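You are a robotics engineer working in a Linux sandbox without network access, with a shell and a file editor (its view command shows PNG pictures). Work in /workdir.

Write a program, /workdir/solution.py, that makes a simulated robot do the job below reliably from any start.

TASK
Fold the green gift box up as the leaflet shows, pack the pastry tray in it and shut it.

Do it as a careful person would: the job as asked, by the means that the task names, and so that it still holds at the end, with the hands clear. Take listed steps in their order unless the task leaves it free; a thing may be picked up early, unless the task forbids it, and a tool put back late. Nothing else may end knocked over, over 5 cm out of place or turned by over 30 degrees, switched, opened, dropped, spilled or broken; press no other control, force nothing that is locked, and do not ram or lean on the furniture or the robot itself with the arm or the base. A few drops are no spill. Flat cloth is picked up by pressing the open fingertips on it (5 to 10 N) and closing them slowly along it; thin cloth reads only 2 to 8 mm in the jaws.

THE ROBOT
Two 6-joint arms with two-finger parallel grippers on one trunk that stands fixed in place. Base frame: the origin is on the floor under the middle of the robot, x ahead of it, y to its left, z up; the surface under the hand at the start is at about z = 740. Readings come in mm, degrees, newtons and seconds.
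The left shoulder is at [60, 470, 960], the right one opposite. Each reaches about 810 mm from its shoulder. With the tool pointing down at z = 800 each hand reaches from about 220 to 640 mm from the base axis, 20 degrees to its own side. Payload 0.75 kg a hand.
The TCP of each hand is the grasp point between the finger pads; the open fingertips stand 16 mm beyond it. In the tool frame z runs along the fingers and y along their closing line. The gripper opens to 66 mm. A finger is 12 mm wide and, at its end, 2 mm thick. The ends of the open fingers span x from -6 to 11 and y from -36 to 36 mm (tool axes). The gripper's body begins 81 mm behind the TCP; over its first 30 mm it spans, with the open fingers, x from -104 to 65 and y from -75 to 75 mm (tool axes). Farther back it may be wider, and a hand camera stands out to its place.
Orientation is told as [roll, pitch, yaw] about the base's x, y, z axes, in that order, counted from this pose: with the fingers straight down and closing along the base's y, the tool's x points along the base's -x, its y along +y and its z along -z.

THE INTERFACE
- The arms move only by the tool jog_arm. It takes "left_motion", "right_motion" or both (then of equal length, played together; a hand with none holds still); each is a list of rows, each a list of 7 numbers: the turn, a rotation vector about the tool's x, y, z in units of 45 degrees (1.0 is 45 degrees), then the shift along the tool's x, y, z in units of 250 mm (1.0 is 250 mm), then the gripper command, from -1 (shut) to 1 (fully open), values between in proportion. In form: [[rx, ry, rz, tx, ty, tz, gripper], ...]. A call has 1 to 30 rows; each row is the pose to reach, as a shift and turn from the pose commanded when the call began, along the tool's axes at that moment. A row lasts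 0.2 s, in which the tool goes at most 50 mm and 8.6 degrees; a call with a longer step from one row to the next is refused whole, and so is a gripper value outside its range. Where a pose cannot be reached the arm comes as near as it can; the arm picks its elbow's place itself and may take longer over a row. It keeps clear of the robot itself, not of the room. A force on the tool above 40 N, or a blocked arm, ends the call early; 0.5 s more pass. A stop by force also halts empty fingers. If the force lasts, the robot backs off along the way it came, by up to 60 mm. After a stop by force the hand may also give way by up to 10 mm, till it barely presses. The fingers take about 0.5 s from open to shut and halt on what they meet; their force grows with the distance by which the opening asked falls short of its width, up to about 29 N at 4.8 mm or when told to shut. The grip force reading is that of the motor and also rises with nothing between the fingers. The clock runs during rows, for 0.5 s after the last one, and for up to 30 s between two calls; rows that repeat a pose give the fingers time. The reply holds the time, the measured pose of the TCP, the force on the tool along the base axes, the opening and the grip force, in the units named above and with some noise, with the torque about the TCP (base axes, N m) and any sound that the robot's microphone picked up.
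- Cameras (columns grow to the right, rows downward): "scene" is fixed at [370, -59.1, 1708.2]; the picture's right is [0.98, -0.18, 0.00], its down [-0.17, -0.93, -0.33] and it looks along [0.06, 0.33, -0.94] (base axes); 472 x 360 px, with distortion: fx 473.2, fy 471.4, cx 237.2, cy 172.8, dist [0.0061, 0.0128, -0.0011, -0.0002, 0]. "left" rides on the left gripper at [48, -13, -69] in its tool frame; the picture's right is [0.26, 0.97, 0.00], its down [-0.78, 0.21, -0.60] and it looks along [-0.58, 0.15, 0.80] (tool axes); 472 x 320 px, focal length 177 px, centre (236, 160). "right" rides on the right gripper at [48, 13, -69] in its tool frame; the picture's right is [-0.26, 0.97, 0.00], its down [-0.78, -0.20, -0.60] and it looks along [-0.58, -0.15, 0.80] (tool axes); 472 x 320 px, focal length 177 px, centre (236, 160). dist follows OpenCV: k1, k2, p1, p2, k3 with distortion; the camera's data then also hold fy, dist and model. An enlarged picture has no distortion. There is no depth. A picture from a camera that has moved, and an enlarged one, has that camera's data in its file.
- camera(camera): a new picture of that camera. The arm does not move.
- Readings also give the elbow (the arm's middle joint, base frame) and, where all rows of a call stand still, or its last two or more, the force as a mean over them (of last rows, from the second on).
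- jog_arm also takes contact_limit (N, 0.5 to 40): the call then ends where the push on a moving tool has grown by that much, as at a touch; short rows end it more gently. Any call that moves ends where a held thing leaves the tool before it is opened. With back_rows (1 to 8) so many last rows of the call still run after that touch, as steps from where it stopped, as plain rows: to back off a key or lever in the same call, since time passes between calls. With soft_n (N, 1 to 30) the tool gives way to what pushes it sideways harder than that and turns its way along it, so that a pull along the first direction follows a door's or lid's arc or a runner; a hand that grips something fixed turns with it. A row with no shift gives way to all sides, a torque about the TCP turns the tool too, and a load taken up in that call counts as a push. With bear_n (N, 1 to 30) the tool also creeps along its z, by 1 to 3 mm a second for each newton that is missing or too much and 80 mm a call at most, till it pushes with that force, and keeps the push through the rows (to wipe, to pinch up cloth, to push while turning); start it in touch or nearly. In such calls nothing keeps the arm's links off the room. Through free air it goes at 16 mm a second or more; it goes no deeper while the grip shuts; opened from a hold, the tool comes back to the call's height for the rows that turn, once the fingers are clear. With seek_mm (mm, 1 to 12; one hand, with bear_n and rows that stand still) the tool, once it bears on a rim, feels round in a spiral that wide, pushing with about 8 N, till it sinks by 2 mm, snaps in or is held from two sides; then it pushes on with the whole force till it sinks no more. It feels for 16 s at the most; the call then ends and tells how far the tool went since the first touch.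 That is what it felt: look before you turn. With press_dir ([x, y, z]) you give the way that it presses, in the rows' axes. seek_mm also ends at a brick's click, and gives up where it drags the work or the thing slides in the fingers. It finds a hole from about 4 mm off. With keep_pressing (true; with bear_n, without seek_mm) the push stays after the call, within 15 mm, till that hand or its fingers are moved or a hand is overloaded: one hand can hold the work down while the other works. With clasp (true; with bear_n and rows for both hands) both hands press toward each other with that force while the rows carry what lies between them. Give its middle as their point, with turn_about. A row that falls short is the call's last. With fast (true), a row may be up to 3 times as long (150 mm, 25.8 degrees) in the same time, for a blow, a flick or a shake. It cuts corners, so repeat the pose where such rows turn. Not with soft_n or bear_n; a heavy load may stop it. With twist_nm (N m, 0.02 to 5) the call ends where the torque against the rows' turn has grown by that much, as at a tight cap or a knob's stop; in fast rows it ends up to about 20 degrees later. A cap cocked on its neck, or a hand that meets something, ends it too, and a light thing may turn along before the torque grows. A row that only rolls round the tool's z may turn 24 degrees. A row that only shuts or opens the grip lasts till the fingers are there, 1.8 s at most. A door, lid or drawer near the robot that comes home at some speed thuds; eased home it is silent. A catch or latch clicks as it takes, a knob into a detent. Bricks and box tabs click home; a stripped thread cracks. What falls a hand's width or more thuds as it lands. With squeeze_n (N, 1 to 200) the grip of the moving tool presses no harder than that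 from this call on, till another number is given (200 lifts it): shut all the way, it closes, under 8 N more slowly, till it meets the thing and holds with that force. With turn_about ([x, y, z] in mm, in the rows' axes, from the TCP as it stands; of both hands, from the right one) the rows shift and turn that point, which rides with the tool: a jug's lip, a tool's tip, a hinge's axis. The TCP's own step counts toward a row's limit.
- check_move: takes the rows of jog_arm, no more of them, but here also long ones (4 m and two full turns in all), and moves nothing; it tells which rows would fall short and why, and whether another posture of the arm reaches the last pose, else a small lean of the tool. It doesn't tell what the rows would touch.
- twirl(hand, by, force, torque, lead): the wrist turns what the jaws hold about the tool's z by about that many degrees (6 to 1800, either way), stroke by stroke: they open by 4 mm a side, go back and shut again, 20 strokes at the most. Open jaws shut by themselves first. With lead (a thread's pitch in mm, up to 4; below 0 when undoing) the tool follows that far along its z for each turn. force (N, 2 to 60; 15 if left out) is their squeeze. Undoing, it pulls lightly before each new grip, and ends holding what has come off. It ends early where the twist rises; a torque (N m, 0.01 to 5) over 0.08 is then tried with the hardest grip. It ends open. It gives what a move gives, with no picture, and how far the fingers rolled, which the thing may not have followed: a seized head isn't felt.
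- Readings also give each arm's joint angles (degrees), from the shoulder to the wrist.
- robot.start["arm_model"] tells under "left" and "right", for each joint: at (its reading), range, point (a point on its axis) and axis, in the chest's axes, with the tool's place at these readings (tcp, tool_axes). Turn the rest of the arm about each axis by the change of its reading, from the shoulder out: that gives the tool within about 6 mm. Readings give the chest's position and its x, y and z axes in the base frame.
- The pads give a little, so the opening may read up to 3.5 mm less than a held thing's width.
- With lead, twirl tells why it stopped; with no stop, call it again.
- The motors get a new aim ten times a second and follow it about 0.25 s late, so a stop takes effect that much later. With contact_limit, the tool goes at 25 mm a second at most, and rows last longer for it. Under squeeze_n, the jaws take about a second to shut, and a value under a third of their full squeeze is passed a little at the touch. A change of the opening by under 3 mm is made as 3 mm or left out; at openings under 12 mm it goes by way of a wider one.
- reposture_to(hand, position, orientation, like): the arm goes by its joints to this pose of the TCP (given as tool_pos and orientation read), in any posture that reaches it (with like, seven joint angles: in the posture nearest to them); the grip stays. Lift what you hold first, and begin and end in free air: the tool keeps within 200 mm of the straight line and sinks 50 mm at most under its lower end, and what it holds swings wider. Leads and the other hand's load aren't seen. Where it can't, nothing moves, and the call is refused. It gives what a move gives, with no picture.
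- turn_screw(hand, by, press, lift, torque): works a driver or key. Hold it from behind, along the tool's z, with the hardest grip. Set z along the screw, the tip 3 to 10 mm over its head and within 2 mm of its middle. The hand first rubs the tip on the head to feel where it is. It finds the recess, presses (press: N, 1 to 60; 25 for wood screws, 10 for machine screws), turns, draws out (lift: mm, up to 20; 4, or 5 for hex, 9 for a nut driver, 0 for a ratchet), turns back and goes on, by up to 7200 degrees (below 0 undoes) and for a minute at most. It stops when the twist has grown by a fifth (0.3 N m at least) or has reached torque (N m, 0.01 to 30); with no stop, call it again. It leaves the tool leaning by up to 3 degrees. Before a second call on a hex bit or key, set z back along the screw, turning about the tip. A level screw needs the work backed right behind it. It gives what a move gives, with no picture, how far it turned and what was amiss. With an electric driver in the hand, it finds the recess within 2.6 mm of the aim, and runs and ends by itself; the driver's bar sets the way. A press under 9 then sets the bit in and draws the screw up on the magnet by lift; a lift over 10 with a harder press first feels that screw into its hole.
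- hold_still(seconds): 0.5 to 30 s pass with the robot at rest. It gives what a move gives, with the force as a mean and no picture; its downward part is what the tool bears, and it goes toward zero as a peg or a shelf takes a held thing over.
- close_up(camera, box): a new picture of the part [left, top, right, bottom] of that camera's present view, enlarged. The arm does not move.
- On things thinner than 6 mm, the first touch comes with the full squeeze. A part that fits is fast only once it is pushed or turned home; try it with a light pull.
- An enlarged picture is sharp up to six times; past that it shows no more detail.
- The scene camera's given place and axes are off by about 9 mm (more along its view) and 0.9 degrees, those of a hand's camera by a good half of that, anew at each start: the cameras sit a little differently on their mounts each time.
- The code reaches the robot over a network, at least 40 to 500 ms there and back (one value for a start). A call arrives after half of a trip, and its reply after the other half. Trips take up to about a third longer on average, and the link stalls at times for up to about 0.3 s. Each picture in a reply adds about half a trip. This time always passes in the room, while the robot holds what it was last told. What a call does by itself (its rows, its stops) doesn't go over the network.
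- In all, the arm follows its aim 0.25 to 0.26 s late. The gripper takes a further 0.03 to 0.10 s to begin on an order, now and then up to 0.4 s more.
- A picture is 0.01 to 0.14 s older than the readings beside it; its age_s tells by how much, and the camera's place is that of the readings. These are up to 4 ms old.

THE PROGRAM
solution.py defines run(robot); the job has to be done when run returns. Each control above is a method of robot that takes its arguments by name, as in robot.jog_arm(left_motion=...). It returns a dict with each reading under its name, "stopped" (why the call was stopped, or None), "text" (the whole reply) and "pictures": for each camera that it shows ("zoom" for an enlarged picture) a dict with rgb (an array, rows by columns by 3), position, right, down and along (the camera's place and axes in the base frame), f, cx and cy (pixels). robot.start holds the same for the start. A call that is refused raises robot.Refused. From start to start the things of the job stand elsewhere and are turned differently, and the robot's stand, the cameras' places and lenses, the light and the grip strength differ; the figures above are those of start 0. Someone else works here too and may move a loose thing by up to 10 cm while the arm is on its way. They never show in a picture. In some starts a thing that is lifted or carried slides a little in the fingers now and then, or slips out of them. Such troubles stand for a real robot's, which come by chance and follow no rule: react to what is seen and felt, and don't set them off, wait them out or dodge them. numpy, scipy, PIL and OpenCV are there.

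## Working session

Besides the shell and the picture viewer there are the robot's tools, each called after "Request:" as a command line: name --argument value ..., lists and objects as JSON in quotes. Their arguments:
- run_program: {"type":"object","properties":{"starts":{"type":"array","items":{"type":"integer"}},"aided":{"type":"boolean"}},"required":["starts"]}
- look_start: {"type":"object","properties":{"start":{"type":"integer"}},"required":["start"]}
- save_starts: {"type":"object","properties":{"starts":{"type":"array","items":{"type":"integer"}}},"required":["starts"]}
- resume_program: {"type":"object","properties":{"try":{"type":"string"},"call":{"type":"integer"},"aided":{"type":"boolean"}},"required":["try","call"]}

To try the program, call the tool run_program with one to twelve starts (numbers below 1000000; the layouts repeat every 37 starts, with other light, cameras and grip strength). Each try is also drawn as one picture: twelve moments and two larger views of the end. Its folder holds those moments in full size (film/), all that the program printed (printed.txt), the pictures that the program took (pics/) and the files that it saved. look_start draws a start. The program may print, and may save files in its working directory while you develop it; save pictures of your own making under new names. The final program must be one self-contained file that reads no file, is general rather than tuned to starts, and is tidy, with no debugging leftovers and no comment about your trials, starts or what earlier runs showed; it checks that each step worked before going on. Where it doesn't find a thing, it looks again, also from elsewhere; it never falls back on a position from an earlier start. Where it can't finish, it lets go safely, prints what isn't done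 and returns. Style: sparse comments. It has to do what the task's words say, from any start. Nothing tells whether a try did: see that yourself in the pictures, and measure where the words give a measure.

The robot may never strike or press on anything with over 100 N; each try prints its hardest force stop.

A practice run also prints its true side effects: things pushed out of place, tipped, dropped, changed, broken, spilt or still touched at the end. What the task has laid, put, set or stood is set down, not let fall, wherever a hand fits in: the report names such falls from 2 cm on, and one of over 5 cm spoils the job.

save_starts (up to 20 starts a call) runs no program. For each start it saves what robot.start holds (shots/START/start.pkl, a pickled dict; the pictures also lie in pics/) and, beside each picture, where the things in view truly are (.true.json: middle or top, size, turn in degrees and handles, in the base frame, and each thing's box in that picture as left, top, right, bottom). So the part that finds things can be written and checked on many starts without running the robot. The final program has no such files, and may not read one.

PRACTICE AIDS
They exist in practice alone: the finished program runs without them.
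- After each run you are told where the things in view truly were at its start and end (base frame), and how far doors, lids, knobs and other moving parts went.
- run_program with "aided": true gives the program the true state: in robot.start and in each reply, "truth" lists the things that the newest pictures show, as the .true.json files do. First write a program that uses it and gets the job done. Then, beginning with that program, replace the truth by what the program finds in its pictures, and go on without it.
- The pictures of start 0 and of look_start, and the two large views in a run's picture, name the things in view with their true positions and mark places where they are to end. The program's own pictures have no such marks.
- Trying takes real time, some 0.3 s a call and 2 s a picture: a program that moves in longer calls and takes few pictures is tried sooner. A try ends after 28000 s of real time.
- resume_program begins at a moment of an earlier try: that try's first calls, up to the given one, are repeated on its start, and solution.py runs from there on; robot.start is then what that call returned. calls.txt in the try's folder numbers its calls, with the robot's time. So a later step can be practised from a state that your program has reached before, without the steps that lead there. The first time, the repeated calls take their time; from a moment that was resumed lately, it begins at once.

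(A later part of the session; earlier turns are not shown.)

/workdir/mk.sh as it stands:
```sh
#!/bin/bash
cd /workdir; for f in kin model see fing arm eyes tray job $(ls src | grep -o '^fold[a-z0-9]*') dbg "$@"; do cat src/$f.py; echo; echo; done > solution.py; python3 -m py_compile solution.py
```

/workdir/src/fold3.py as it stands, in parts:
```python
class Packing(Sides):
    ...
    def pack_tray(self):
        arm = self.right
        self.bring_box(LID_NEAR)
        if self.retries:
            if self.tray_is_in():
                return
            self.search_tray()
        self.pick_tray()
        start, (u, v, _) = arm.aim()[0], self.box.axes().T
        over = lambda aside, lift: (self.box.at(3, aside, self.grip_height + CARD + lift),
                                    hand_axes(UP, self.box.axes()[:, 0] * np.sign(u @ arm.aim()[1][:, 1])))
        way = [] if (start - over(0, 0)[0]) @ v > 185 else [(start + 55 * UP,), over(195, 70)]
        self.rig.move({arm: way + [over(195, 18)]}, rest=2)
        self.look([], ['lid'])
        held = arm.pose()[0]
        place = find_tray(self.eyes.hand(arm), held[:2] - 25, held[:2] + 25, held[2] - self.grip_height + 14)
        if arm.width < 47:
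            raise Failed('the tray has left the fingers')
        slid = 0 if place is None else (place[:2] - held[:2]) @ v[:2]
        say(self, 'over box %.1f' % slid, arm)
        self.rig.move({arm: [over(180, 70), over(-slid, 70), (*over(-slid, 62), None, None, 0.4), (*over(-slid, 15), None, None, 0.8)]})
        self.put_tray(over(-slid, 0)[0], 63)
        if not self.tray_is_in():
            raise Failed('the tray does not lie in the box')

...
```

Request:
resume_program --try "053_start19" --call 251 --aided true

```text
start 19: the program ran to its end; ended at 506 s after 54 calls; force stops 0; side effects: none; picture: runs/054_start19/film.png
truly, at the start (base frame, mm): green gift box middle [307.0, 149.0, 741.0], turned -87.0 degrees; pastry tray middle [421.0, -134.0, 754.0], turned 47.0 degrees; green gift box inside top [311.0, 149.0, 743.0], turned -87.0 degrees; green gift box right inner wall middle [316.0, -28.0, 741.0], turned to -0.0 degrees (shut 90.0, open 0.0); green gift box right wall top middle [314.0, 2.0, 741.0], turned to -0.0 degrees (shut 90.0, open 0.0); green gift box right outer wall middle [313.0, 33.0, 741.0], turned to -0.0 degrees (shut 90.0, open 0.0); green gift box right back ear middle [390.0, 45.0, 741.0], turned to 0.0 degrees (shut 90.0, open 0.0); green gift box right front ear middle [235.0, 38.0, 741.0], turned to -0.0 degrees (shut 90.0, open 0.0); green gift box left lid wing middle [459.0, 253.0, 741.0], turned to 0.0 degrees (shut 90.0, open 0.0); green gift box right lid wing middle [468.0, 60.0, 741.0], turned to 0.0 degrees (shut 90.0, open 0.0); green gift box left back ear middle [379.0, 260.0, 741.0], turned to 0.0 degrees (shut 90.0, open 0.0); green gift box left wall top middle [300.0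, 295.0, 741.0], turned to -0.0 degrees (shut 90.0, open 0.0); green gift box left inner wall middle [298.0, 325.0, 741.0], turned to -0.0 degrees (shut 90.0, open 0.0); green gift box left outer wall middle [301.0, 265.0, 741.0], turned to -0.0 degrees (shut 90.0, open 0.0); green gift box back wall middle [386.0, 153.0, 741.0], turned to -0.0 degrees (shut 90.0, open 0.0); green gift box lid middle [463.0, 156.0, 741.0], turned to -0.0 degrees (shut 90.0, open 0.0)
truly, at the end (base frame, mm): green gift box middle [374.0, 7.0, 741.0], turned 88.0 degrees; pastry tray middle [373.0, 7.0, 757.0], turned 88.0 degrees; green gift box inside top [370.0, 7.0, 743.0], turned 88.0 degrees; green gift box left lid wing middle [280.0, -87.0, 830.0], turned to 0.1 degrees (shut 90.0, open 0.0); green gift box left wall top middle [371.0, -79.0, 796.0], turned to 94.4 degrees (shut 90.0, open 0.0); green gift box left outer wall middle [371.0, -82.0, 769.0], turned to 89.5 degrees (shut 90.0, open 0.0); green gift box left back ear middle [341.0, -77.0, 768.0], turned to 89.4 degrees (shut 90.0, open 0.0); green gift box left inner wall middle [371.0, -75.0, 769.0], turned to 84.8 degrees (shut 90.0, open 0.0); green gift box left front ear middle [400.0, -79.0, 768.0], turned to 89.4 degrees (shut 90.0, open 0.0)
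truly, parts that move: green gift box right inner wall turns from 90 (shut) to 0 (open) degrees: -0 at the start, -0.1 to 110.1 on the way, 84.5 at the end; green gift box right wall top turns from 90 (shut) to 0 (open) degrees: -0 at the start, -0.3 to 99.1 on the way, 94.7 at the end; green gift box right outer wall turns from 90 (shut) to 0 (open) degrees: -0 at the start, -0.1 to 90.4 on the way, 89.5 at the end; green gift box right back ear turns from 90 (shut) to 0 (open) degrees: 0 at the start, -72.1 to 146.8 on the way, 89.4 at the end; green gift box right front ear turns from 90 (shut) to 0 (open) degrees: -0 at the start, -66.7 to 154.1 on the way, 89.4 at the end; green gift box left lid wing turns from 90 (shut) to 0 (open) degrees: 0 at the start, 0 to 0.2 on the way, 0.1 at the end; green gift box right lid wing turns from 90 (shut) to 0 (open) degrees: 0 at the start, 0 to 0.4 on the way, 0.3 at the end; green gift box left back ear turns from 90 (shut) to 0 (open) degrees: 0 at the start, -72.1 to 156.6 on the way, 89.4 at the end
Trying again: test
```

```bash
cd /workdir && TRAY=1 ./lg | cut -c1-180
```

```text
== runs/054_start19
## 10 pack the tray t=419
 tray [481 -331 90] 0.7379702
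 tray [481 -330 90] 0.76983774
425 at tray r[-108 333 16] e[-0 -0 1] F[-2 -1 3] w66 | 377,7 y179 tray 481,-327,754 y90 t0 lid=-47 tuck=2
428 gripped r[-108 333 15] e[-1 -0 0] F[-2 1 6] w55 | 377,7 y179 tray 482,-327,754 y90 t0 lid=-47 tuck=2
432 look 217 0.95 | 377,7 y179 tray 371,-186,773 y89 t0 lid=-47 tuck=2 | est 380,4 y178 F=91 lid=-46 tuck=2
 tray [371 -188 90 ] 0.67353714
432 over box -1 r[4 193 36] e[1 -1 -0] F[2 3 -3] w55 | 377,7 y179 tray 371,-186,773 y89 t0 lid=-47 tuck=2
 ** FAILED test
443 set down r[-109 332 19] e[-2 -0 5] F[-1 0 11] w55 | 377,7 y179 tray 482,-326,754 y89 t0 lid=-47 tuck=2
454 located | 377,7 y179 tray 481,-326,754 y89 t0 | est 380,4 y178 F=91 lid=-46 tuck=2
462 look 716 0.99 | 377,7 y179 tray 481,-326,754 y89 t0 | est 379,4 y178 lid=-47 tuck=3
472 look 383 0.95 | 377,7 y179 tray 481,-326,754 y89 t0 lid=-47 tuck=2 | est 379,4 y178 lid=-48 tuck=3
 floor 1.00 rim 1.00
 tray [480 -332 89] 0.5712592
 tray [480 -330 89] 0.753186
 tray [480 -330 89] 0.77518654
483 at tray r[-108 332 15] e[-1 0 0] F[-2 -1 3] w66 | 377,7 y179 tray 481,-326,754 y89 t0 lid=-47 tuck=2
486 gripped r[-109 332 15] e[-1 0 0] F[-2 1 4] w55 | 377,7 y179 tray 481,-326,754 y89 t0 lid=-47 tuck=2
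489 look 226 0.95 | 377,7 y179 tray 370,-187,773 y89 t0 lid=-47 tuck=2 | est 379,4 y178 lid=-48 tuck=3
 tray [370 -190 89 ] 0.67228866
489 over box 0 r[4 193 36 ] e[1 -1 -0] F[3 2 -4] w55 | 377,7 y179 tray 370,-187,773 y89 t0 lid=-47 tuck=2
495 set down r[3 -0 20] e[0 -0 4] F[0 1 7] w55 | 377,7 y179 tray 373,8,757 y89 t0 lid=-47
502 look 353 0.92 | 374,7 y178 tray 373,7,757 y88 t0 lid=-47 tuck=2 | est 376,3 y177 lid=-48 tuck=3
 floor 0.00 rim 1.00
DONE
```

```bash
cd /workdir && sed -i 's/self.box.at(3, aside, self.grip_height/self.box.at(2, aside, self.grip_height/' src/fold3.py && ./mk.sh e && rm -rf src_054 && cp -r src src_054
```

```text
(no output)
```

Request:
run_program --starts '[75,113,151,189,228,266]' --aided true

```text
start 75: the program ran to its end; ended at 763 s after 383 calls; force stops 0; side effects: none; picture: runs/055_start75/film.png
truly, at the start (base frame, mm): green gift box middle [421.0, 142.0, 741.0], turned -90.0 degrees; pastry tray middle [415.0, -128.0, 754.0], turned 23.0 degrees; green gift box inside top [425.0, 142.0, 743.0], turned -90.0 degrees; green gift box left inner wall middle [420.0, 319.0, 741.0], turned to -0.0 degrees (shut 90.0, open 0.0); green gift box left wall top middle [420.0, 289.0, 741.0], turned to -0.0 degrees (shut 90.0, open 0.0); green gift box left outer wall middle [420.0, 258.0, 741.0], turned to -0.0 degrees (shut 90.0, open 0.0); green gift box left back ear middle [498.0, 250.0, 741.0], turned to 0.0 degrees (shut 90.0, open 0.0); green gift box left front ear middle [343.0, 249.0, 741.0], turned to -0.0 degrees (shut 90.0, open 0.0); green gift box right front ear middle [343.0, 35.0, 741.0], turned to -0.0 degrees (shut 90.0, open 0.0); green gift box left lid wing middle [577.0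, 240.0, 741.0], turned to 0.0 degrees (shut 90.0, open 0.0); green gift box right inner wall middle [421.0, -34.0, 741.0], turned to -0.0 degrees (shut 90.0, open 0.0); green gift box right wall top middle [421.0, -4.0, 741.0], turned to -0.0 degrees (shut 90.0, open 0.0); green gift box right outer wall middle [421.0, 26.0, 741.0], turned to -0.0 degrees (shut 90.0, open 0.0); green gift box back wall middle [500.0, 143.0, 741.0], turned to -0.0 degrees (shut 90.0, open 0.0); green gift box front wall middle [342.0, 142.0, 741.0], turned to 0.0 degrees (shut 90.0, open 0.0); green gift box lid middle [577.0, 143.0, 741.0], turned to -0.0 degrees (shut 90.0, open 0.0)
truly, at the end (base frame, mm): green gift box middle [383.0, -5.0, 741.0], turned 90.0 degrees; green gift box left wall top middle [383.0, -90.0, 796.0], turned to 93.8 degrees (shut 90.0, open 0.0); green gift box right wall top middle [384.0, 80.0, 796.0], turned to 93.4 degrees (shut 90.0, open 0.0); green gift box left outer wall middle [383.0, -93.0, 769.0], turned to 89.5 degrees (shut 90.0, open 0.0); green gift box left inner wall middle [383.0, -86.0, 769.0], turned to 85.5 degrees (shut 90.0, open 0.0); green gift box right outer wall middle [384.0, 84.0, 769.0], turned to 89.5 degrees (shut 90.0, open 0.0); green gift box left lid wing middle [383.0, -81.0, 776.0], turned to 93.2 degrees (shut 90.0, open 0.0); green gift box right back ear middle [355.0, 80.0, 767.0], turned to 89.4 degrees (shut 90.0, open 0.0); green gift box right inner wall middle [384.0, 76.0, 769.0], turned to 85.9 degrees (shut 90.0, open 0.0); green gift box right lid wing middle [384.0, 72.0, 776.0], turned to 90.3 degrees (shut 90.0, open 0.0)
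truly, parts that move: green gift box left inner wall turns from 90 (shut) to 0 (open) degrees: -0 at the start, -0.3 to 108.1 on the way, 85.5 at the end; green gift box left wall top turns from 90 (shut) to 0 (open) degrees: -0 at the start, -0.2 to 94.9 on the way, 93.8 at the end; green gift box left outer wall turns from 90 (shut) to 0 (open) degrees: -0 at the start, -0.1 to 90.4 on the way, 89.5 at the end; green gift box left back ear turns from 90 (shut) to 0 (open) degrees: 0 at the start, -66.8 to 93.7 on the way, 89.4 at the end; green gift box left front ear turns from 90 (shut) to 0 (open) degrees: -0 at the start, -39.4 to 154.4 on the way, 89.4 at the end; green gift box right front ear turns from 90 (shut) to 0 (open) degrees: -0 at the start, -39.4 to 152.8 on the way, 89.4 at the end; green gift box left lid wing turns from 90 (shut) to 0 (open) degrees: 0 at the start, 0 to 157.9 on the way, 93.2 at the end; green gift box right inner wall turns from 90 (shut) to 0 (open) degrees: -0 at the start, -0.2 to 110.5 on the way, 85.9 at the end
Trying again: the tuck panel stands at only 4 degrees

start 113: the program ran to its end; ended at 680 s after 348 calls; force stops 0; side effects: none; picture: runs/055_start113/film.png
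truly, at the start (base frame, mm): green gift box middle [409.0, 219.0, 741.0], turned -27.0 degrees; pastry tray middle [494.0, -111.0, 754.0], turned -156.0 degrees; green gift box inside top [410.0, 223.0, 743.0], turned -27.0 degrees; green gift box back wall middle [444.0, 290.0, 741.0], turned to -0.0 degrees (shut 90.0, open 0.0); green gift box left back ear middle [348.0, 337.0, 741.0], turned to 0.0 degrees (shut 90.0, open 0.0); green gift box lid middle [479.0, 359.0, 741.0], turned to -0.0 degrees (shut 90.0, open 0.0); green gift box left lid wing middle [393.0, 403.0, 741.0], turned to 0.0 degrees (shut 90.0, open 0.0); green gift box left outer wall middle [305.0, 272.0, 741.0], turned to -0.0 degrees (shut 90.0, open 0.0); green gift box left wall top middle [277.0, 285.0, 741.0], turned to -0.0 degrees (shut 90.0, open 0.0); green gift box tuck flap middle [512.0, 425.0, 741.0], turned to -0.0 degrees (shut 90.0, open 0.0); green gift box right back ear middle [539.0, 241.0, 741.0], turned to 0.0 degrees (shut 90.0, open 0.0); green gift box right lid wing middle [566.0, 316.0, 741.0], turned to 0.0 degrees (shut 90.0, open 0.0); green gift box left inner wall middle [251.0, 299.0, 741.0], turned to -0.0 degrees (shut 90.0, open 0.0); green gift box front wall middle [373.0, 149.0, 741.0], turned to 0.0 degrees (shut 90.0, open 0.0); green gift box left front ear middle [278.0, 198.0, 741.0], turned to -0.0 degrees (shut 90.0, open 0.0); green gift box right outer wall middle [512.0, 167.0, 741.0], turned to -0.0 degrees (shut 90.0, open 0.0)
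truly, at the end (base frame, mm): green gift box middle [390.0, 0.0, 741.0], turned 90.0 degrees; green gift box right wall top middle [389.0, 85.0, 796.0], turned to 94.0 degrees (shut 90.0, open 0.0); green gift box right outer wall middle [389.0, 88.0, 769.0], turned to 89.5 degrees (shut 90.0, open 0.0); green gift box right inner wall middle [389.0, 81.0, 769.0], turned to 85.2 degrees (shut 90.0, open 0.0); green gift box right lid wing middle [388.0, 76.0, 774.0], turned to 91.8 degrees (shut 90.0, open 0.0)
truly, parts that move: green gift box back wall turns from 90 (shut) to 0 (open) degrees: -0 at the start, -0 to 161.2 on the way, 91.2 at the end; green gift box left back ear turns from 90 (shut) to 0 (open) degrees: 0 at the start, -73.9 to 148.7 on the way, 89.4 at the end; green gift box lid turns from 90 (shut) to 0 (open) degrees: -0 at the start, -91.8 to 91.4 on the way, 91.4 at the end; green gift box left lid wing turns from 90 (shut) to 0 (open) degrees: 0 at the start, 0 to 158.6 on the way, 93.3 at the end; green gift box left outer wall turns from 90 (shut) to 0 (open) degrees: -0 at the start, -0.1 to 90.4 on the way, 89.5 at the end; green gift box left wall top turns from 90 (shut) to 0 (open) degrees: -0 at the start, -0.1 to 94.8 on the way, 93.9 at the end; green gift box tuck flap turns from 90 (shut) to 0 (open) degrees: -0 at the start, -4.3 to 112.4 on the way, 88.1 at the end; green gift box right back ear turns from 90 (shut) to 0 (open) degrees: 0 at the start, -73.9 to 90 on the way, 89.4 at the end
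Trying again: the box is not as it was expected

start 151: the program ran to its end; ended at 620 s after 340 calls; force stops 0; side effects: none; picture: runs/055_start151/film.png
truly, at the start (base frame, mm): green gift box middle [316.0, 35.0, 741.0], turned -95.0 degrees; pastry tray middle [406.0, -260.0, 754.0], turned -105.0 degrees; green gift box inside top [320.0, 35.0, 743.0], turned -95.0 degrees; green gift box left outer wall middle [326.0, 151.0, 741.0], turned to -0.0 degrees (shut 90.0, open 0.0); green gift box left back ear middle [403.0, 136.0, 741.0], turned to 0.0 degrees (shut 90.0, open 0.0); green gift box right inner wall middle [301.0, -141.0, 741.0], turned to -0.0 degrees (shut 90.0, open 0.0); green gift box left wall top middle [329.0, 182.0, 741.0], turned to -0.0 degrees (shut 90.0, open 0.0); green gift box right wall top middle [303.0, -111.0, 741.0], turned to -0.0 degrees (shut 90.0, open 0.0); green gift box back wall middle [395.0, 29.0, 741.0], turned to -0.0 degrees (shut 90.0, open 0.0); green gift box left front ear middle [248.0, 149.0, 741.0], turned to -0.0 degrees (shut 90.0, open 0.0); green gift box right outer wall middle [306.0, -80.0, 741.0], turned to -0.0 degrees (shut 90.0, open 0.0); green gift box left inner wall middle [331.0, 212.0, 741.0], turned to -0.0 degrees (shut 90.0, open 0.0); green gift box front wall middle [238.0, 42.0, 741.0], turned to 0.0 degrees (shut 90.0, open 0.0); green gift box right back ear middle [384.0, -78.0, 741.0], turned to 0.0 degrees (shut 90.0, open 0.0); green gift box left lid wing middle [481.0, 118.0, 741.0], turned to 0.0 degrees (shut 90.0, open 0.0); green gift box right front ear middle [230.0, -65.0, 741.0], turned to -0.0 degrees (shut 90.0, open 0.0)
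truly, at the end (base frame, mm): green gift box middle [387.0, 1.0, 741.0], turned 91.0 degrees; green gift box left wall top middle [388.0, -84.0, 796.0], turned to 93.6 degrees (shut 90.0, open 0.0); green gift box right wall top middle [385.0, 86.0, 796.0], turned to 94.2 degrees (shut 90.0, open 0.0); green gift box left outer wall middle [388.0, -88.0, 769.0], turned to 89.5 degrees (shut 90.0, open 0.0); green gift box right outer wall middle [385.0, 90.0, 769.0], turned to 89.5 degrees (shut 90.0, open 0.0); green gift box left inner wall middle [388.0, -80.0, 769.0], turned to 85.7 degrees (shut 90.0, open 0.0); green gift box right inner wall middle [385.0, 82.0, 769.0], turned to 85.0 degrees (shut 90.0, open 0.0); green gift box left lid wing middle [387.0, -75.0, 774.0], turned to 92.6 degrees (shut 90.0, open 0.0); green gift box right lid wing middle [384.0, 77.0, 774.0], turned to 93.9 degrees (shut 90.0, open 0.0)
truly, parts that move: green gift box left outer wall turns from 90 (shut) to 0 (open) degrees: -0 at the start, -0 to 90.4 on the way, 89.5 at the end; green gift box left back ear turns from 90 (shut) to 0 (open) degrees: 0 at the start, -73 to 90 on the way, 89.4 at the end; green gift box right inner wall turns from 90 (shut) to 0 (open) degrees: -0 at the start, -0.2 to 109.2 on the way, 85 at the end; green gift box left wall top turns from 90 (shut) to 0 (open) degrees: -0 at the start, -0.1 to 98 on the way, 93.6 at the end; green gift box right wall top turns from 90 (shut) to 0 (open) degrees: -0 at the start, -0.2 to 99.2 on the way, 94.2 at the end; green gift box back wall turns from 90 (shut) to 0 (open) degrees: -0 at the start, -0 to 160.9 on the way, 91.1 at the end; green gift box left front ear turns from 90 (shut) to 0 (open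) degrees: -0 at the start, -63.8 to 156.7 on the way, 89.4 at the end; green gift box right outer wall turns from 90 (shut) to 0 (open) degrees: -0 at the start, -0.1 to 90.5 on the way, 89.5 at the end

start 189: the program ran to its end; ended at 621 s after 340 calls; force stops 0; side effects: none; picture: runs/055_start189/film.png
truly, at the start (base frame, mm): green gift box middle [357.0, 260.0, 741.0], turned -93.0 degrees; pastry tray middle [525.0, -12.0, 754.0], turned 36.0 degrees; green gift box inside top [361.0, 260.0, 743.0], turned -93.0 degrees; green gift box left inner wall middle [366.0, 437.0, 741.0], turned to -0.0 degrees (shut 90.0, open 0.0); green gift box left wall top middle [365.0, 407.0, 741.0], turned to -0.0 degrees (shut 90.0, open 0.0); green gift box left outer wall middle [363.0, 376.0, 741.0], turned to -0.0 degrees (shut 90.0, open 0.0); green gift box left front ear middle [285.0, 372.0, 741.0], turned to -0.0 degrees (shut 90.0, open 0.0); green gift box left back ear middle [440.0, 364.0, 741.0], turned to 0.0 degrees (shut 90.0, open 0.0); green gift box front wall middle [279.0, 265.0, 741.0], turned to 0.0 degrees (shut 90.0, open 0.0); green gift box left lid wing middle [519.0, 349.0, 741.0], turned to 0.0 degrees (shut 90.0, open 0.0); green gift box back wall middle [436.0, 256.0, 741.0], turned to -0.0 degrees (shut 90.0, open 0.0); green gift box lid middle [513.0, 252.0, 741.0], turned to -0.0 degrees (shut 90.0, open 0.0); green gift box right front ear middle [274.0, 157.0, 741.0], turned to -0.0 degrees (shut 90.0, open 0.0); green gift box right outer wall middle [351.0, 145.0, 741.0], turned to -0.0 degrees (shut 90.0, open 0.0); green gift box right back ear middle [429.0, 149.0, 741.0], turned to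 0.0 degrees (shut 90.0, open 0.0); green gift box tuck flap middle [587.0, 248.0, 741.0], turned to -0.0 degrees (shut 90.0, open 0.0)
truly, at the end (base frame, mm): green gift box middle [398.0, 1.0, 741.0], turned 91.0 degrees; green gift box left wall top middle [399.0, -84.0, 796.0], turned to 93.3 degrees (shut 90.0, open 0.0); green gift box right wall top middle [396.0, 86.0, 796.0], turned to 94.6 degrees (shut 90.0, open 0.0); green gift box left outer wall middle [399.0, -88.0, 769.0], turned to 89.5 degrees (shut 90.0, open 0.0); green gift box right outer wall middle [396.0, 89.0, 769.0], turned to 89.5 degrees (shut 90.0, open 0.0); green gift box left inner wall middle [399.0, -81.0, 769.0], turned to 85.9 degrees (shut 90.0, open 0.0); green gift box left lid wing middle [398.0, -76.0, 774.0], turned to 90.2 degrees (shut 90.0, open 0.0); green gift box right inner wall middle [396.0, 82.0, 769.0], turned to 84.6 degrees (shut 90.0, open 0.0); green gift box right lid wing middle [396.0, 77.0, 774.0], turned to 93.6 degrees (shut 90.0, open 0.0)
truly, parts that move: green gift box left inner wall turns from 90 (shut) to 0 (open) degrees: -0 at the start, -0.1 to 109.8 on the way, 85.9 at the end; green gift box left wall top turns from 90 (shut) to 0 (open) degrees: -0 at the start, -0.3 to 95.1 on the way, 93.3 at the end; green gift box left outer wall turns from 90 (shut) to 0 (open) degrees: -0 at the start, -0.1 to 90.4 on the way, 89.5 at the end; green gift box left front ear turns from 90 (shut) to 0 (open) degrees: -0 at the start, -63.1 to 156.6 on the way, 89.4 at the end; green gift box left back ear turns from 90 (shut) to 0 (open) degrees: 0 at the start, -70.3 to 151.6 on the way, 89.4 at the end; green gift box front wall turns from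 90 (shut) to 0 (open) degrees: 0 at the start, 0 to 156.3 on the way, 89.3 at the end; green gift box left lid wing turns from 90 (shut) to 0 (open) degrees: 0 at the start, 0 to 153.9 on the way, 90.2 at the end; green gift box back wall turns from 90 (shut) to 0 (open) degrees: -0 at the start, -0 to 160.1 on the way, 91.2 at the end

start 228: the program ran to its end; ended at 587 s after 351 calls; force stops 0; side effects: none; picture: runs/055_start228/film.png
truly, at the start (base frame, mm): green gift box middle [357.0, 84.0, 741.0], turned -76.0 degrees; pastry tray middle [325.0, -267.0, 754.0], turned 63.0 degrees; green gift box inside top [361.0, 85.0, 743.0], turned -76.0 degrees; green gift box right inner wall middle [399.0, -88.0, 741.0], turned to -0.0 degrees (shut 90.0, open 0.0); green gift box right wall top middle [392.0, -59.0, 741.0], turned to -0.0 degrees (shut 90.0, open 0.0); green gift box right outer wall middle [385.0, -29.0, 741.0], turned to -0.0 degrees (shut 90.0, open 0.0); green gift box right front ear middle [307.0, -39.0, 741.0], turned to -0.0 degrees (shut 90.0, open 0.0); green gift box front wall middle [281.0, 65.0, 741.0], turned to 0.0 degrees (shut 90.0, open 0.0); green gift box left outer wall middle [330.0, 197.0, 741.0], turned to -0.0 degrees (shut 90.0, open 0.0); green gift box left front ear middle [257.0, 170.0, 741.0], turned to -0.0 degrees (shut 90.0, open 0.0); green gift box back wall middle [434.0, 102.0, 741.0], turned to -0.0 degrees (shut 90.0, open 0.0); green gift box right back ear middle [458.0, -2.0, 741.0], turned to 0.0 degrees (shut 90.0, open 0.0); green gift box left wall top middle [323.0, 226.0, 741.0], turned to -0.0 degrees (shut 90.0, open 0.0); green gift box left back ear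 middle [407.0, 206.0, 741.0], turned to 0.0 degrees (shut 90.0, open 0.0); green gift box left inner wall middle [316.0, 256.0, 741.0], turned to -0.0 degrees (shut 90.0, open 0.0); green gift box lid middle [509.0, 121.0, 741.0], turned to -0.0 degrees (shut 90.0, open 0.0)
truly, at the end (base frame, mm): green gift box middle [392.0, 6.0, 741.0], turned 92.0 degrees; green gift box right wall top middle [390.0, 91.0, 796.0], turned to 94.0 degrees (shut 90.0, open 0.0); green gift box left wall top middle [395.0, -79.0, 796.0], turned to 94.1 degrees (shut 90.0, open 0.0); green gift box right outer wall middle [390.0, 95.0, 769.0], turned to 89.5 degrees (shut 90.0, open 0.0); green gift box left outer wall middle [395.0, -82.0, 769.0], turned to 89.5 degrees (shut 90.0, open 0.0); green gift box left back ear middle [366.0, -80.0, 767.0], turned to 89.5 degrees (shut 90.0, open 0.0); green gift box right inner wall middle [390.0, 87.0, 769.0], turned to 85.2 degrees (shut 90.0, open 0.0); green gift box right lid wing middle [389.0, 82.0, 774.0], turned to 92.1 degrees (shut 90.0, open 0.0); green gift box left inner wall middle [395.0, -75.0, 769.0], turned to 85.1 degrees (shut 90.0, open 0.0); green gift box left lid wing middle [394.0, -70.0, 774.0], turned to 92.5 degrees (shut 90.0, open 0.0)
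truly, parts that move: green gift box right inner wall turns from 90 (shut) to 0 (open) degrees: -0 at the start, -0 to 110.3 on the way, 85.2 at the end; green gift box right wall top turns from 90 (shut) to 0 (open) degrees: -0 at the start, -0.2 to 99.3 on the way, 94 at the end; green gift box right outer wall turns from 90 (shut) to 0 (open) degrees: -0 at the start, -0.1 to 90.5 on the way, 89.5 at the end; green gift box right front ear turns from 90 (shut) to 0 (open) degrees: -0 at the start, -61.3 to 155.6 on the way, 89.4 at the end; green gift box front wall turns from 90 (shut) to 0 (open) degrees: 0 at the start, 0 to 155.7 on the way, 89.1 at the end; green gift box left outer wall turns from 90 (shut) to 0 (open) degrees: -0 at the start, -0.1 to 90.4 on the way, 89.5 at the end; green gift box left front ear turns from 90 (shut) to 0 (open) degrees: -0 at the start, -61.3 to 156.2 on the way, 89.4 at the end; green gift box back wall turns from 90 (shut) to 0 (open) degrees: -0 at the start, -0 to 161.2 on the way, 91.3 at the end

start 266: the program ran to its end; ended at 726 s after 339 calls; force stops 0; side effects: none; picture: runs/055_start266/film.png
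truly, at the start (base frame, mm): green gift box middle [364.0, 275.0, 741.0], turned -118.0 degrees; pastry tray middle [412.0, -41.0, 754.0], turned 122.0 degrees; green gift box inside top [367.0, 273.0, 743.0], turned -118.0 degrees; green gift box right inner wall middle [280.0, 119.0, 741.0], turned to -0.0 degrees (shut 90.0, open 0.0); green gift box right wall top middle [294.0, 146.0, 741.0], turned to -0.0 degrees (shut 90.0, open 0.0); green gift box right outer wall middle [309.0, 173.0, 741.0], turned to -0.0 degrees (shut 90.0, open 0.0); green gift box right back ear middle [381.0, 144.0, 741.0], turned to 0.0 degrees (shut 90.0, open 0.0); green gift box left front ear middle [346.0, 406.0, 741.0], turned to -0.0 degrees (shut 90.0, open 0.0); green gift box left outer wall middle [419.0, 377.0, 741.0], turned to -0.0 degrees (shut 90.0, open 0.0); green gift box left wall top middle [433.0, 404.0, 741.0], turned to -0.0 degrees (shut 90.0, open 0.0); green gift box left inner wall middle [448.0, 431.0, 741.0], turned to -0.0 degrees (shut 90.0, open 0.0); green gift box right front ear middle [245.0, 217.0, 741.0], turned to -0.0 degrees (shut 90.0, open 0.0); green gift box front wall middle [295.0, 312.0, 741.0], turned to 0.0 degrees (shut 90.0, open 0.0); green gift box right lid wing middle [456.0, 115.0, 741.0], turned to 0.0 degrees (shut 90.0, open 0.0); green gift box left back ear middle [483.0, 332.0, 741.0], turned to 0.0 degrees (shut 90.0, open 0.0); green gift box back wall middle [433.0, 237.0, 741.0], turned to -0.0 degrees (shut 90.0, open 0.0)
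truly, at the end (base frame, mm): green gift box middle [390.0, -3.0, 741.0], turned 91.0 degrees; leaflet middle [675.0, 356.0, 873.0], turned -73.0 degrees; green gift box right wall top middle [389.0, 82.0, 796.0], turned to 94.3 degrees (shut 90.0, open 0.0); green gift box left wall top middle [391.0, -88.0, 796.0], turned to 93.5 degrees (shut 90.0, open 0.0); green gift box right outer wall middle [389.0, 86.0, 769.0], turned to 89.5 degrees (shut 90.0, open 0.0); green gift box left outer wall middle [391.0, -91.0, 769.0], turned to 89.5 degrees (shut 90.0, open 0.0); green gift box right inner wall middle [389.0, 79.0, 769.0], turned to 84.9 degrees (shut 90.0, open 0.0); green gift box left inner wall middle [391.0, -84.0, 769.0], turned to 85.7 degrees (shut 90.0, open 0.0); green gift box left lid wing middle [390.0, -80.0, 774.0], turned to 90.4 degrees (shut 90.0, open 0.0); green gift box right lid wing middle [389.0, 73.0, 774.0], turned to 92.6 degrees (shut 90.0, open 0.0)
truly, parts that move: green gift box right inner wall turns from 90 (shut) to 0 (open) degrees: -0 at the start, -0.1 to 109.5 on the way, 84.9 at the end; green gift box right wall top turns from 90 (shut) to 0 (open) degrees: -0 at the start, -0.2 to 99.2 on the way, 94.3 at the end; green gift box right outer wall turns from 90 (shut) to 0 (open) degrees: -0 at the start, -0.1 to 90.4 on the way, 89.5 at the end; green gift box right back ear turns from 90 (shut) to 0 (open) degrees: 0 at the start, -74 to 90 on the way, 89.4 at the end; green gift box left front ear turns from 90 (shut) to 0 (open) degrees: -0 at the start, -59.8 to 155.2 on the way, 89.4 at the end; green gift box left outer wall turns from 90 (shut) to 0 (open) degrees: -0 at the start, -0.1 to 90.4 on the way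, 89.5 at the end; green gift box left wall top turns from 90 (shut) to 0 (open) degrees: -0 at the start, -0.1 to 98.1 on the way, 93.5 at the end; green gift box left inner wall turns from 90 (shut) to 0 (open) degrees: -0 at the start, -0.1 to 110.7 on the way, 85.7 at the end
```

```bash
cd /workdir && ./sm 6
```

```text
055_start113: [8 the box is not as it was expected] DONE
055_start151: DONE
055_start189: DONE
055_start228: DONE
055_start266: DONE
055_start75: [4 the tuck panel stands at only 4 degrees] DONE
```

```bash
cd /workdir && ./lg 055_start113 | sed -n '/## 8/,/## 9/p' | cut -c1-200; ./lg 055_start75 | sed -n '/## 4/,/## 5/p' | cut -c1-170; for r in runs/05[1235]*; do grep -h -B1 -A4 "pried l\[ *[12][0-9][0-9]" $r/log.txt | grep -E "bearing|pried|look" | sed -E 's/\| box.*(t[0-9]+) / /; s/ (RFe|LFe|F)=-?[0-9]+//g; s/est.*y[0-9.]+//' | tr '\n' ' ' | sed -E 's/ +/ /g' | cut -c1-210; echo; done
```

```text
## 8 lock the right wall t=386
392 look 193 0.74 | 379,12 y180 RFe=78 lid=-47 | est 383,15 y180 B=94 lid=-41 tuck=3 RFe=79 RBe=85
396 holding r[-9 26 3] e[2 -1 0] F[-2 -3 13] w0 | 379,12 y180 RFe=78 RBe=83 lid=-47
400 bearing l[-17 -168 5] e[0 1 -0] F[7 -13 5] w66 | 379,11 y180 RFe=78 RBe=83 lid=-47
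403 pried l[-19 -148 48] e[-1 -3 -1] F[2 -10 1] w66 | 380,10 y179 Rt=13 Ri=38 RFe=78 RBe=83
406 look 163 0.69 | 380,10 y179 Ri=14 RFe=78 RBe=83 lid=-47 | est 382,13 y179 B=94 lid=-41 tuck=2 RFe=79 RBe=85 Ri=7
414 rolled l[-2 -72 14] e[-2 -0 0] F[4 -5 4] w34 | 380,10 y179 Rt=87 Ri=63
419 pinched l[-1 -80 15] e[-1 4 2] F[0 -1 9] w9 | 380,6 y180 Rt=71 Ri=109
 !! ['heard: click']
422 borne l[0 -80 4] e[1 -0 -10] F[1 -1 10] w10 | 379,6 y180 Rt=81 Ri=100
429 look 166 0.67 | 379,2 y180 Rt=80 Ri=99 | est 384,5 y180 F=91 lid=-32 tuck=2
438 pressed l[-0 -84 57] e[-0 0 0] F[2 -3 7] w0 | 379,2 y180
445 look 123 0.49 | 379,2 y180 tuck=2 | est 382,6 y180 B=86 lid=-30 tuck=2
 ** FAILED the box is not as it was expected
450 located | 379,2 y180 tuck=2 | est 382,6 y180 B=86 lid=-30 tuck=2
459 look 702 0.97 | 379,2 y180 tuck=2 | est 381,6 y180 lid=-49 tuck=4
468 look 280 0.96 | 379,2 y180 lid=-48 tuck=2 | est 383,6 y180 F=91 lid=-48 tuck=4
477 pressed l[-0 -84 57] e[-0 -0 0] F[2 -3 7] w0 | 379,2 y180 lid=-48
482 look 220 0.96 | 379,3 y180 tuck=2 | est 382,6 y180 lid=-48 tuck=4
## 9 check the side walls t=482
## 4 raise the back wall t=174
176 look 387 0.96 | 371,5 y92 LFe=-19 F=87 | est 371,5 y91 LFe=-19 RFe=-20
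181 holding r[146 5 3] e[0 5 -1] F[3 -1 11] w0 | 370,4 y92 F=87
185 bearing l[221 -0 6] e[-1 -0 -0] F[11 5 4] w66 | 370,4 y92 F=87
188 pried l[198 0 36] e[-12 0 1] F[4 -1 -6] w66 | 369,3 y91 F=87 tuck=3
196 look 377 0.88 | 370,4 y91 RFe=-19 LFe=-19 F=87 tuck=3 | est 370,4 y91 tuck=12 LFe=-19 RFe=-20
201 holding r[-5 -0 1] e[-2 -0 -1] F[-1 2 13] w0 | 370,4 y91 RFe=-19 LFe=-19 F=87 tuck=3
201 look 306 0.94 | 370,4 y91 RFe=-19 LFe=-19 F=87 tuck=3 | est 370,4 y91 tuck=4 LFe=-19 RFe=-20
 ** FAILED the tuck panel stands at only 4 degrees
217 located | 370,3 y91 LFe=-19 F=86 tuck=3 | est 370,3 y91 tuck=4 LFe=-19 RFe=-20
227 look 688 0.90 | 370,3 y91 LFe=-19 F=86 tuck=3 | est 369,4 y91 F=86 B=7 lid=-9 tuck=5 LFe=-19 LBe=2 RFe=-19 RBe=2
237 look 329 0.95 | 370,3 y91 LFe=-19 F=86 tuck=3 | est 369,3 y91 F=86 B=7 lid=-9 tuck=5 LFe=-19 LBe=2 RFe=-19 RBe=2
242 holding r[145 4 3 ] e[-0 4 -2] F[8 -4 11] w0 | 369,2 y91 F=86 tuck=3
246 bearing l[220 -2 7] e[-2 -2 0] F[13 4 5] w66 | 370,1 y91 F=86 tuck=3
249 pried l[209 -2 34] e[-0 -2 -1 ] F[10 0 -5] w66 | 369,0 y91 F=86 tuck=37
257 look 361 0.92 | 370,1 y91 RFe=-19 LFe=-19 F=86 tuck=14 | est 369,2 y91 F=86 B=7 lid=-9 tuck=12 LFe=-19 LBe=2 RFe=-19 RBe=2
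263 holding r[-3 0 1] e[-0 0 -1] F[4 -2 12] w0 | 369,1 y91 RFe=-19 LFe=-19 F=86 tuck=14
263 look 264 0.95 | 369,1 y91 RFe=-19 LFe=-19 F=86 tuck=14 | est 369,2 y91 F=86 B=7 lid=-9 tuck=17 LFe=-19 LBe=2 RFe=-19 RBe=2
269 tuck pinched l[214 -1 67] e[-2 -1 -0] F[-5 -3 1] w2 | 369,1 y91 RFe=-19 LFe=-19 F=86 B=13 lid=9 tuck=18
277 look 243 0.70 | 369,0 y91 RFe=-19 LFe=-19 F=86 B=33 tuck=7 | est 369,1 y90 F=86 B=32 lid=2 tuck=7 LFe=-19 LBe=2 RFe=-19 RBe=2
282 pinched l[165 -1 79] e[-1 -1 1] F[1 6 2] w2 | 369,0 y91 RFe=-19 LFe=-19 F=86 B=34 tuck=7
303 held 172 166 l[16 -1 96] e[-7 -1 8] F[1 -2 11] w2 | 371,-14 y90 RFe=-19 RBe=-67 LFe=-19 LBe=-67 F=86 B=159 lid=-90 tuck=2
309 look 441 0.94 | 362,10 y89 RFe=-19 RBe=-33 LFe=-19 F=86 lid=-43 tuck=4 | est 362,11 y89 F=86 lid=-42 tuck=6 LFe=-19 LBe=-35 RFe=-19 RBe=-34
## 5 fold the right ears t=315
161.0 bearing l[220.9 -0.8 5.8] e[-1.5 -0.8 -0.4] F[11 3 5] w66 163.4 pried l[214. -1.6 30.5] e[ 3.7 -1.6 -4. ] F[13 1 -5] w66 tuck=30 170.1 look 473 0.90 tuck=9 | tuck=12 173.4 look 378 0.84 tuck=9 | tuck=8 

156.2 bearing l[219.6 1.5 6.1] e[-2.8 1.5 -0. ] F[13 6 2] w66 RBe=1 158.7 pried l[212.3 -0.9 30.1] e[ 3.3 -0.9 -3.4] F[12 2 -6] w66 RBe=1 tuck=29 165.8 look 483 0.90 RBe=1 tuck=9 | tuck=12 169.7 look 340 0.78 R

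178.8 bearing l[221.5 -0.6 5.4] e[-0.9 -0.6 -0.7] F[13 6 5] w66 RBe=1 181.5 pried l[212.9 -1.7 32.3] e[ 2. -1.7 -2.6] F[12 1 -5] w66 RBe=1 tuck=33 189.4 look 392 0.92 RBe=1 tuck=11 | tuck=12 194.4 look 300 0.81

209.3 bearing l[222.2 -1.2 5.8] e[-0.2 -1.2 -0.4] F[12 4 5] w66 211.8 pried l[200. 0.6 36.9] e[-11.6 0.6 1.3] F[ 4 -1 -7] w65 tuck=2 218.9 look 359 0.78 tuck=2 | tuck=12 223.0 look 323 0.80 tuck=2 | tuck=2 259.


276.3 bearing l[219.8 -1.3 5.8] e[-2.6 -1.3 -0.4] F[9 3 3] w66 278.9 pried l[212.2 -2.6 30.7] e[ 3. -2.6 -2.9] F[11 1 -6] w66 tuck=31 286.6 look 454 0.93 tuck=10 | tuck=12 291.5 look 356 0.83 tuck=10 | tuck=13 

178.5 bearing l[221.3 0.3 5.8] e[-1.1 0.3 -0.4] F[11 5 5] w66 181.1 pried l[212.9 -0.9 31.8] e[ 2.2 -0.9 -3. ] F[12 1 -4] w66 tuck=32 188.0 look 412 0.89 tuck=11 | tuck=12 191.6 look 302 0.80 tuck=11 | tuck=15 

154.3 bearing l[221. -0.2 5.7] e[-1.4 -0.2 -0.5] F[12 7 5] w66 156.9 pried l[212.9 -1.3 32.1] e[ 2.5 -1.3 -2.4] F[ 9 1 -6] w66 tuck=33 164.6 look 451 0.91 tuck=11 | tuck=12 169.4 look 327 0.94 tuck=11 | tuck=11

168.6 bearing l[221. -0.2 5.3] e[-1.4 -0.2 -0.8] F[12 7 6] w66 171.1 pried l[212.9 -1. 32.2] e[ 2.4 -1. -2.4] F[13 2 -4] w66 tuck=33 178.6 look 405 0.84 tuck=11 | tuck=12 182.5 look 324 0.72 tuck=11 | tuck=15 

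174.5 bearing l[220.3 2.2 5.6] e[-2.1 2.2 -0.6] F[13 7 4] w66 177.0 pried l[199. 2.3 36.3] e[-10.7 2.3 2.3] F[ 4 1 -6] w65 tuck=8 184.2 look 438 0.86 tuck=8 | tuck=12 188.3 look 335 0.82 tuck=8 | tuck=7 

192.2 bearing l[221.6 -1.2 5.7] e[-0.8 -1.2 -0.4] F[12 6 4] w66 194.8 pried l[213.3 -1.7 31.8] e[ 2.2 -1.7 -3.2] F[11 1 -5] w66 tuck=33 202.9 look 419 0.78 tuck=12 | tuck=12 207.9 look 307 0.92 tuck=12 | tuck=1

158.9 bearing l[220.4 -0. 5.7] e[-2. -0. -0.4] F[11 5 6] w66 161.3 pried l[200. 1. 36.4] e[-9.7 1. 2.3] F[ 6 2 -6] w65 tuck=7 168.2 look 335 0.82 tuck=7 | tuck=12 171.9 look 290 0.83 tuck=7 | tuck=7 

175.7 bearing l[220.8 -1.4 6. ] e[-1.6 -1.4 -0.2] F[11 2 4] w66 178.2 pried l[213.6 -2. 32.3] e[ 3.3 -2. -2.2] F[10 1 -4] w66 tuck=32 185.6 look 325 0.87 tuck=11 | tuck=12 189.8 look 233 0.88 tuck=11 | tuck=11 

185.3 bearing l[221. -1.3 6. ] e[-1.4 -1.3 -0.1] F[12 4 5] w66 187.9 pried l[214.3 -1.6 30.5] e[ 3.9 -1.6 -4.1] F[12 1 -5] w66 tuck=30 195.8 look 481 0.97 tuck=10 | tuck=12 200.5 look 357 0.96 tuck=10 | tuck=10

176.4 bearing l[220.8 0.5 5.5] e[-1.6 0.5 -0.7] F[13 7 10] w66 178.9 pried l[213.6 -1.1 31.4] e[ 3.4 -1.1 -3. ] F[12 2 -6] w66 tuck=32 186.4 look 444 0.93 tuck=10 | tuck=12 190.7 look 393 0.96 tuck=10 | tuck=8 

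161.0 bearing l[219.9 2. 5.1] e[-2.5 2. -1. ] F[12 8 3] w66 163.5 pried l[213. -0.1 29.4] e[ 3.8 -0.1 -4.3] F[12 1 -7] w66 tuck=30 171.0 look 360 0.89 tuck=9 | tuck=12 175.7 look 345 0.97 tuck=9 | tuck=9 

148.5 bearing l[220.5 -0.4 6.3] e[-1.9 -0.4 0.2] F[12 5 5] w66 151.1 pried l[211.9 -2.2 32. ] e[ 2. -2.2 -2.2] F[11 0 -5] w66 tuck=32 158.5 look 456 0.94 tuck=10 | tuck=12 163.2 look 333 0.95 tuck=10 | tuck=10 

168.2 bearing l[221.2 -0.1 5.9] e[-1.2 -0.1 -0.3] F[13 8 5] w66 170.7 pried l[213.8 -1. 31.8] e[ 3.1 -1. -3. ] F[11 1 -6] w66 tuck=32 178.2 look 412 0.93 tuck=10 | tuck=12 182.6 look 306 0.95 tuck=10 | tuck=10 

149.6 bearing l[220.4 -2.1 6.3] e[-2. -2.1 0.2] F[10 3 4] w66 RBe=1 152.0 pried l[211.9 -2.9 32.7] e[ 2.1 -2.9 -1.4] F[12 2 -5] w66 RBe=1 tuck=33 159.2 look 430 0.93 RBe=1 tuck=11 | tuck=12 162.9 look 352 0.93 

205.1 bearing l[220.5 0.1 5.4] e[-1.9 0.1 -0.7] F[11 4 6] w66 tuck=1 207.9 pried l[213.5 -0.7 31. ] e[ 3.6 -0.7 -3.2] F[11 0 -5] w66 tuck=32 216.4 look 484 0.91 tuck=11 | tuck=12 222.5 look 349 0.84 tuck=11 | t

185.3 bearing l[221.2 -0.4 6.1] e[-1.2 -0.4 -0.1] F[11 5 4] w66 Ro=1 RBe=1 188.0 pried l[198.5 0.6 36.1] e[-12.2 0.6 1.3] F[ 4 -1 -6] w66 Ro=1 RBe=1 tuck=3 196.2 look 377 0.88 Ro=1 RBe=1 tuck=3 | tuck=12 201.5 
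```

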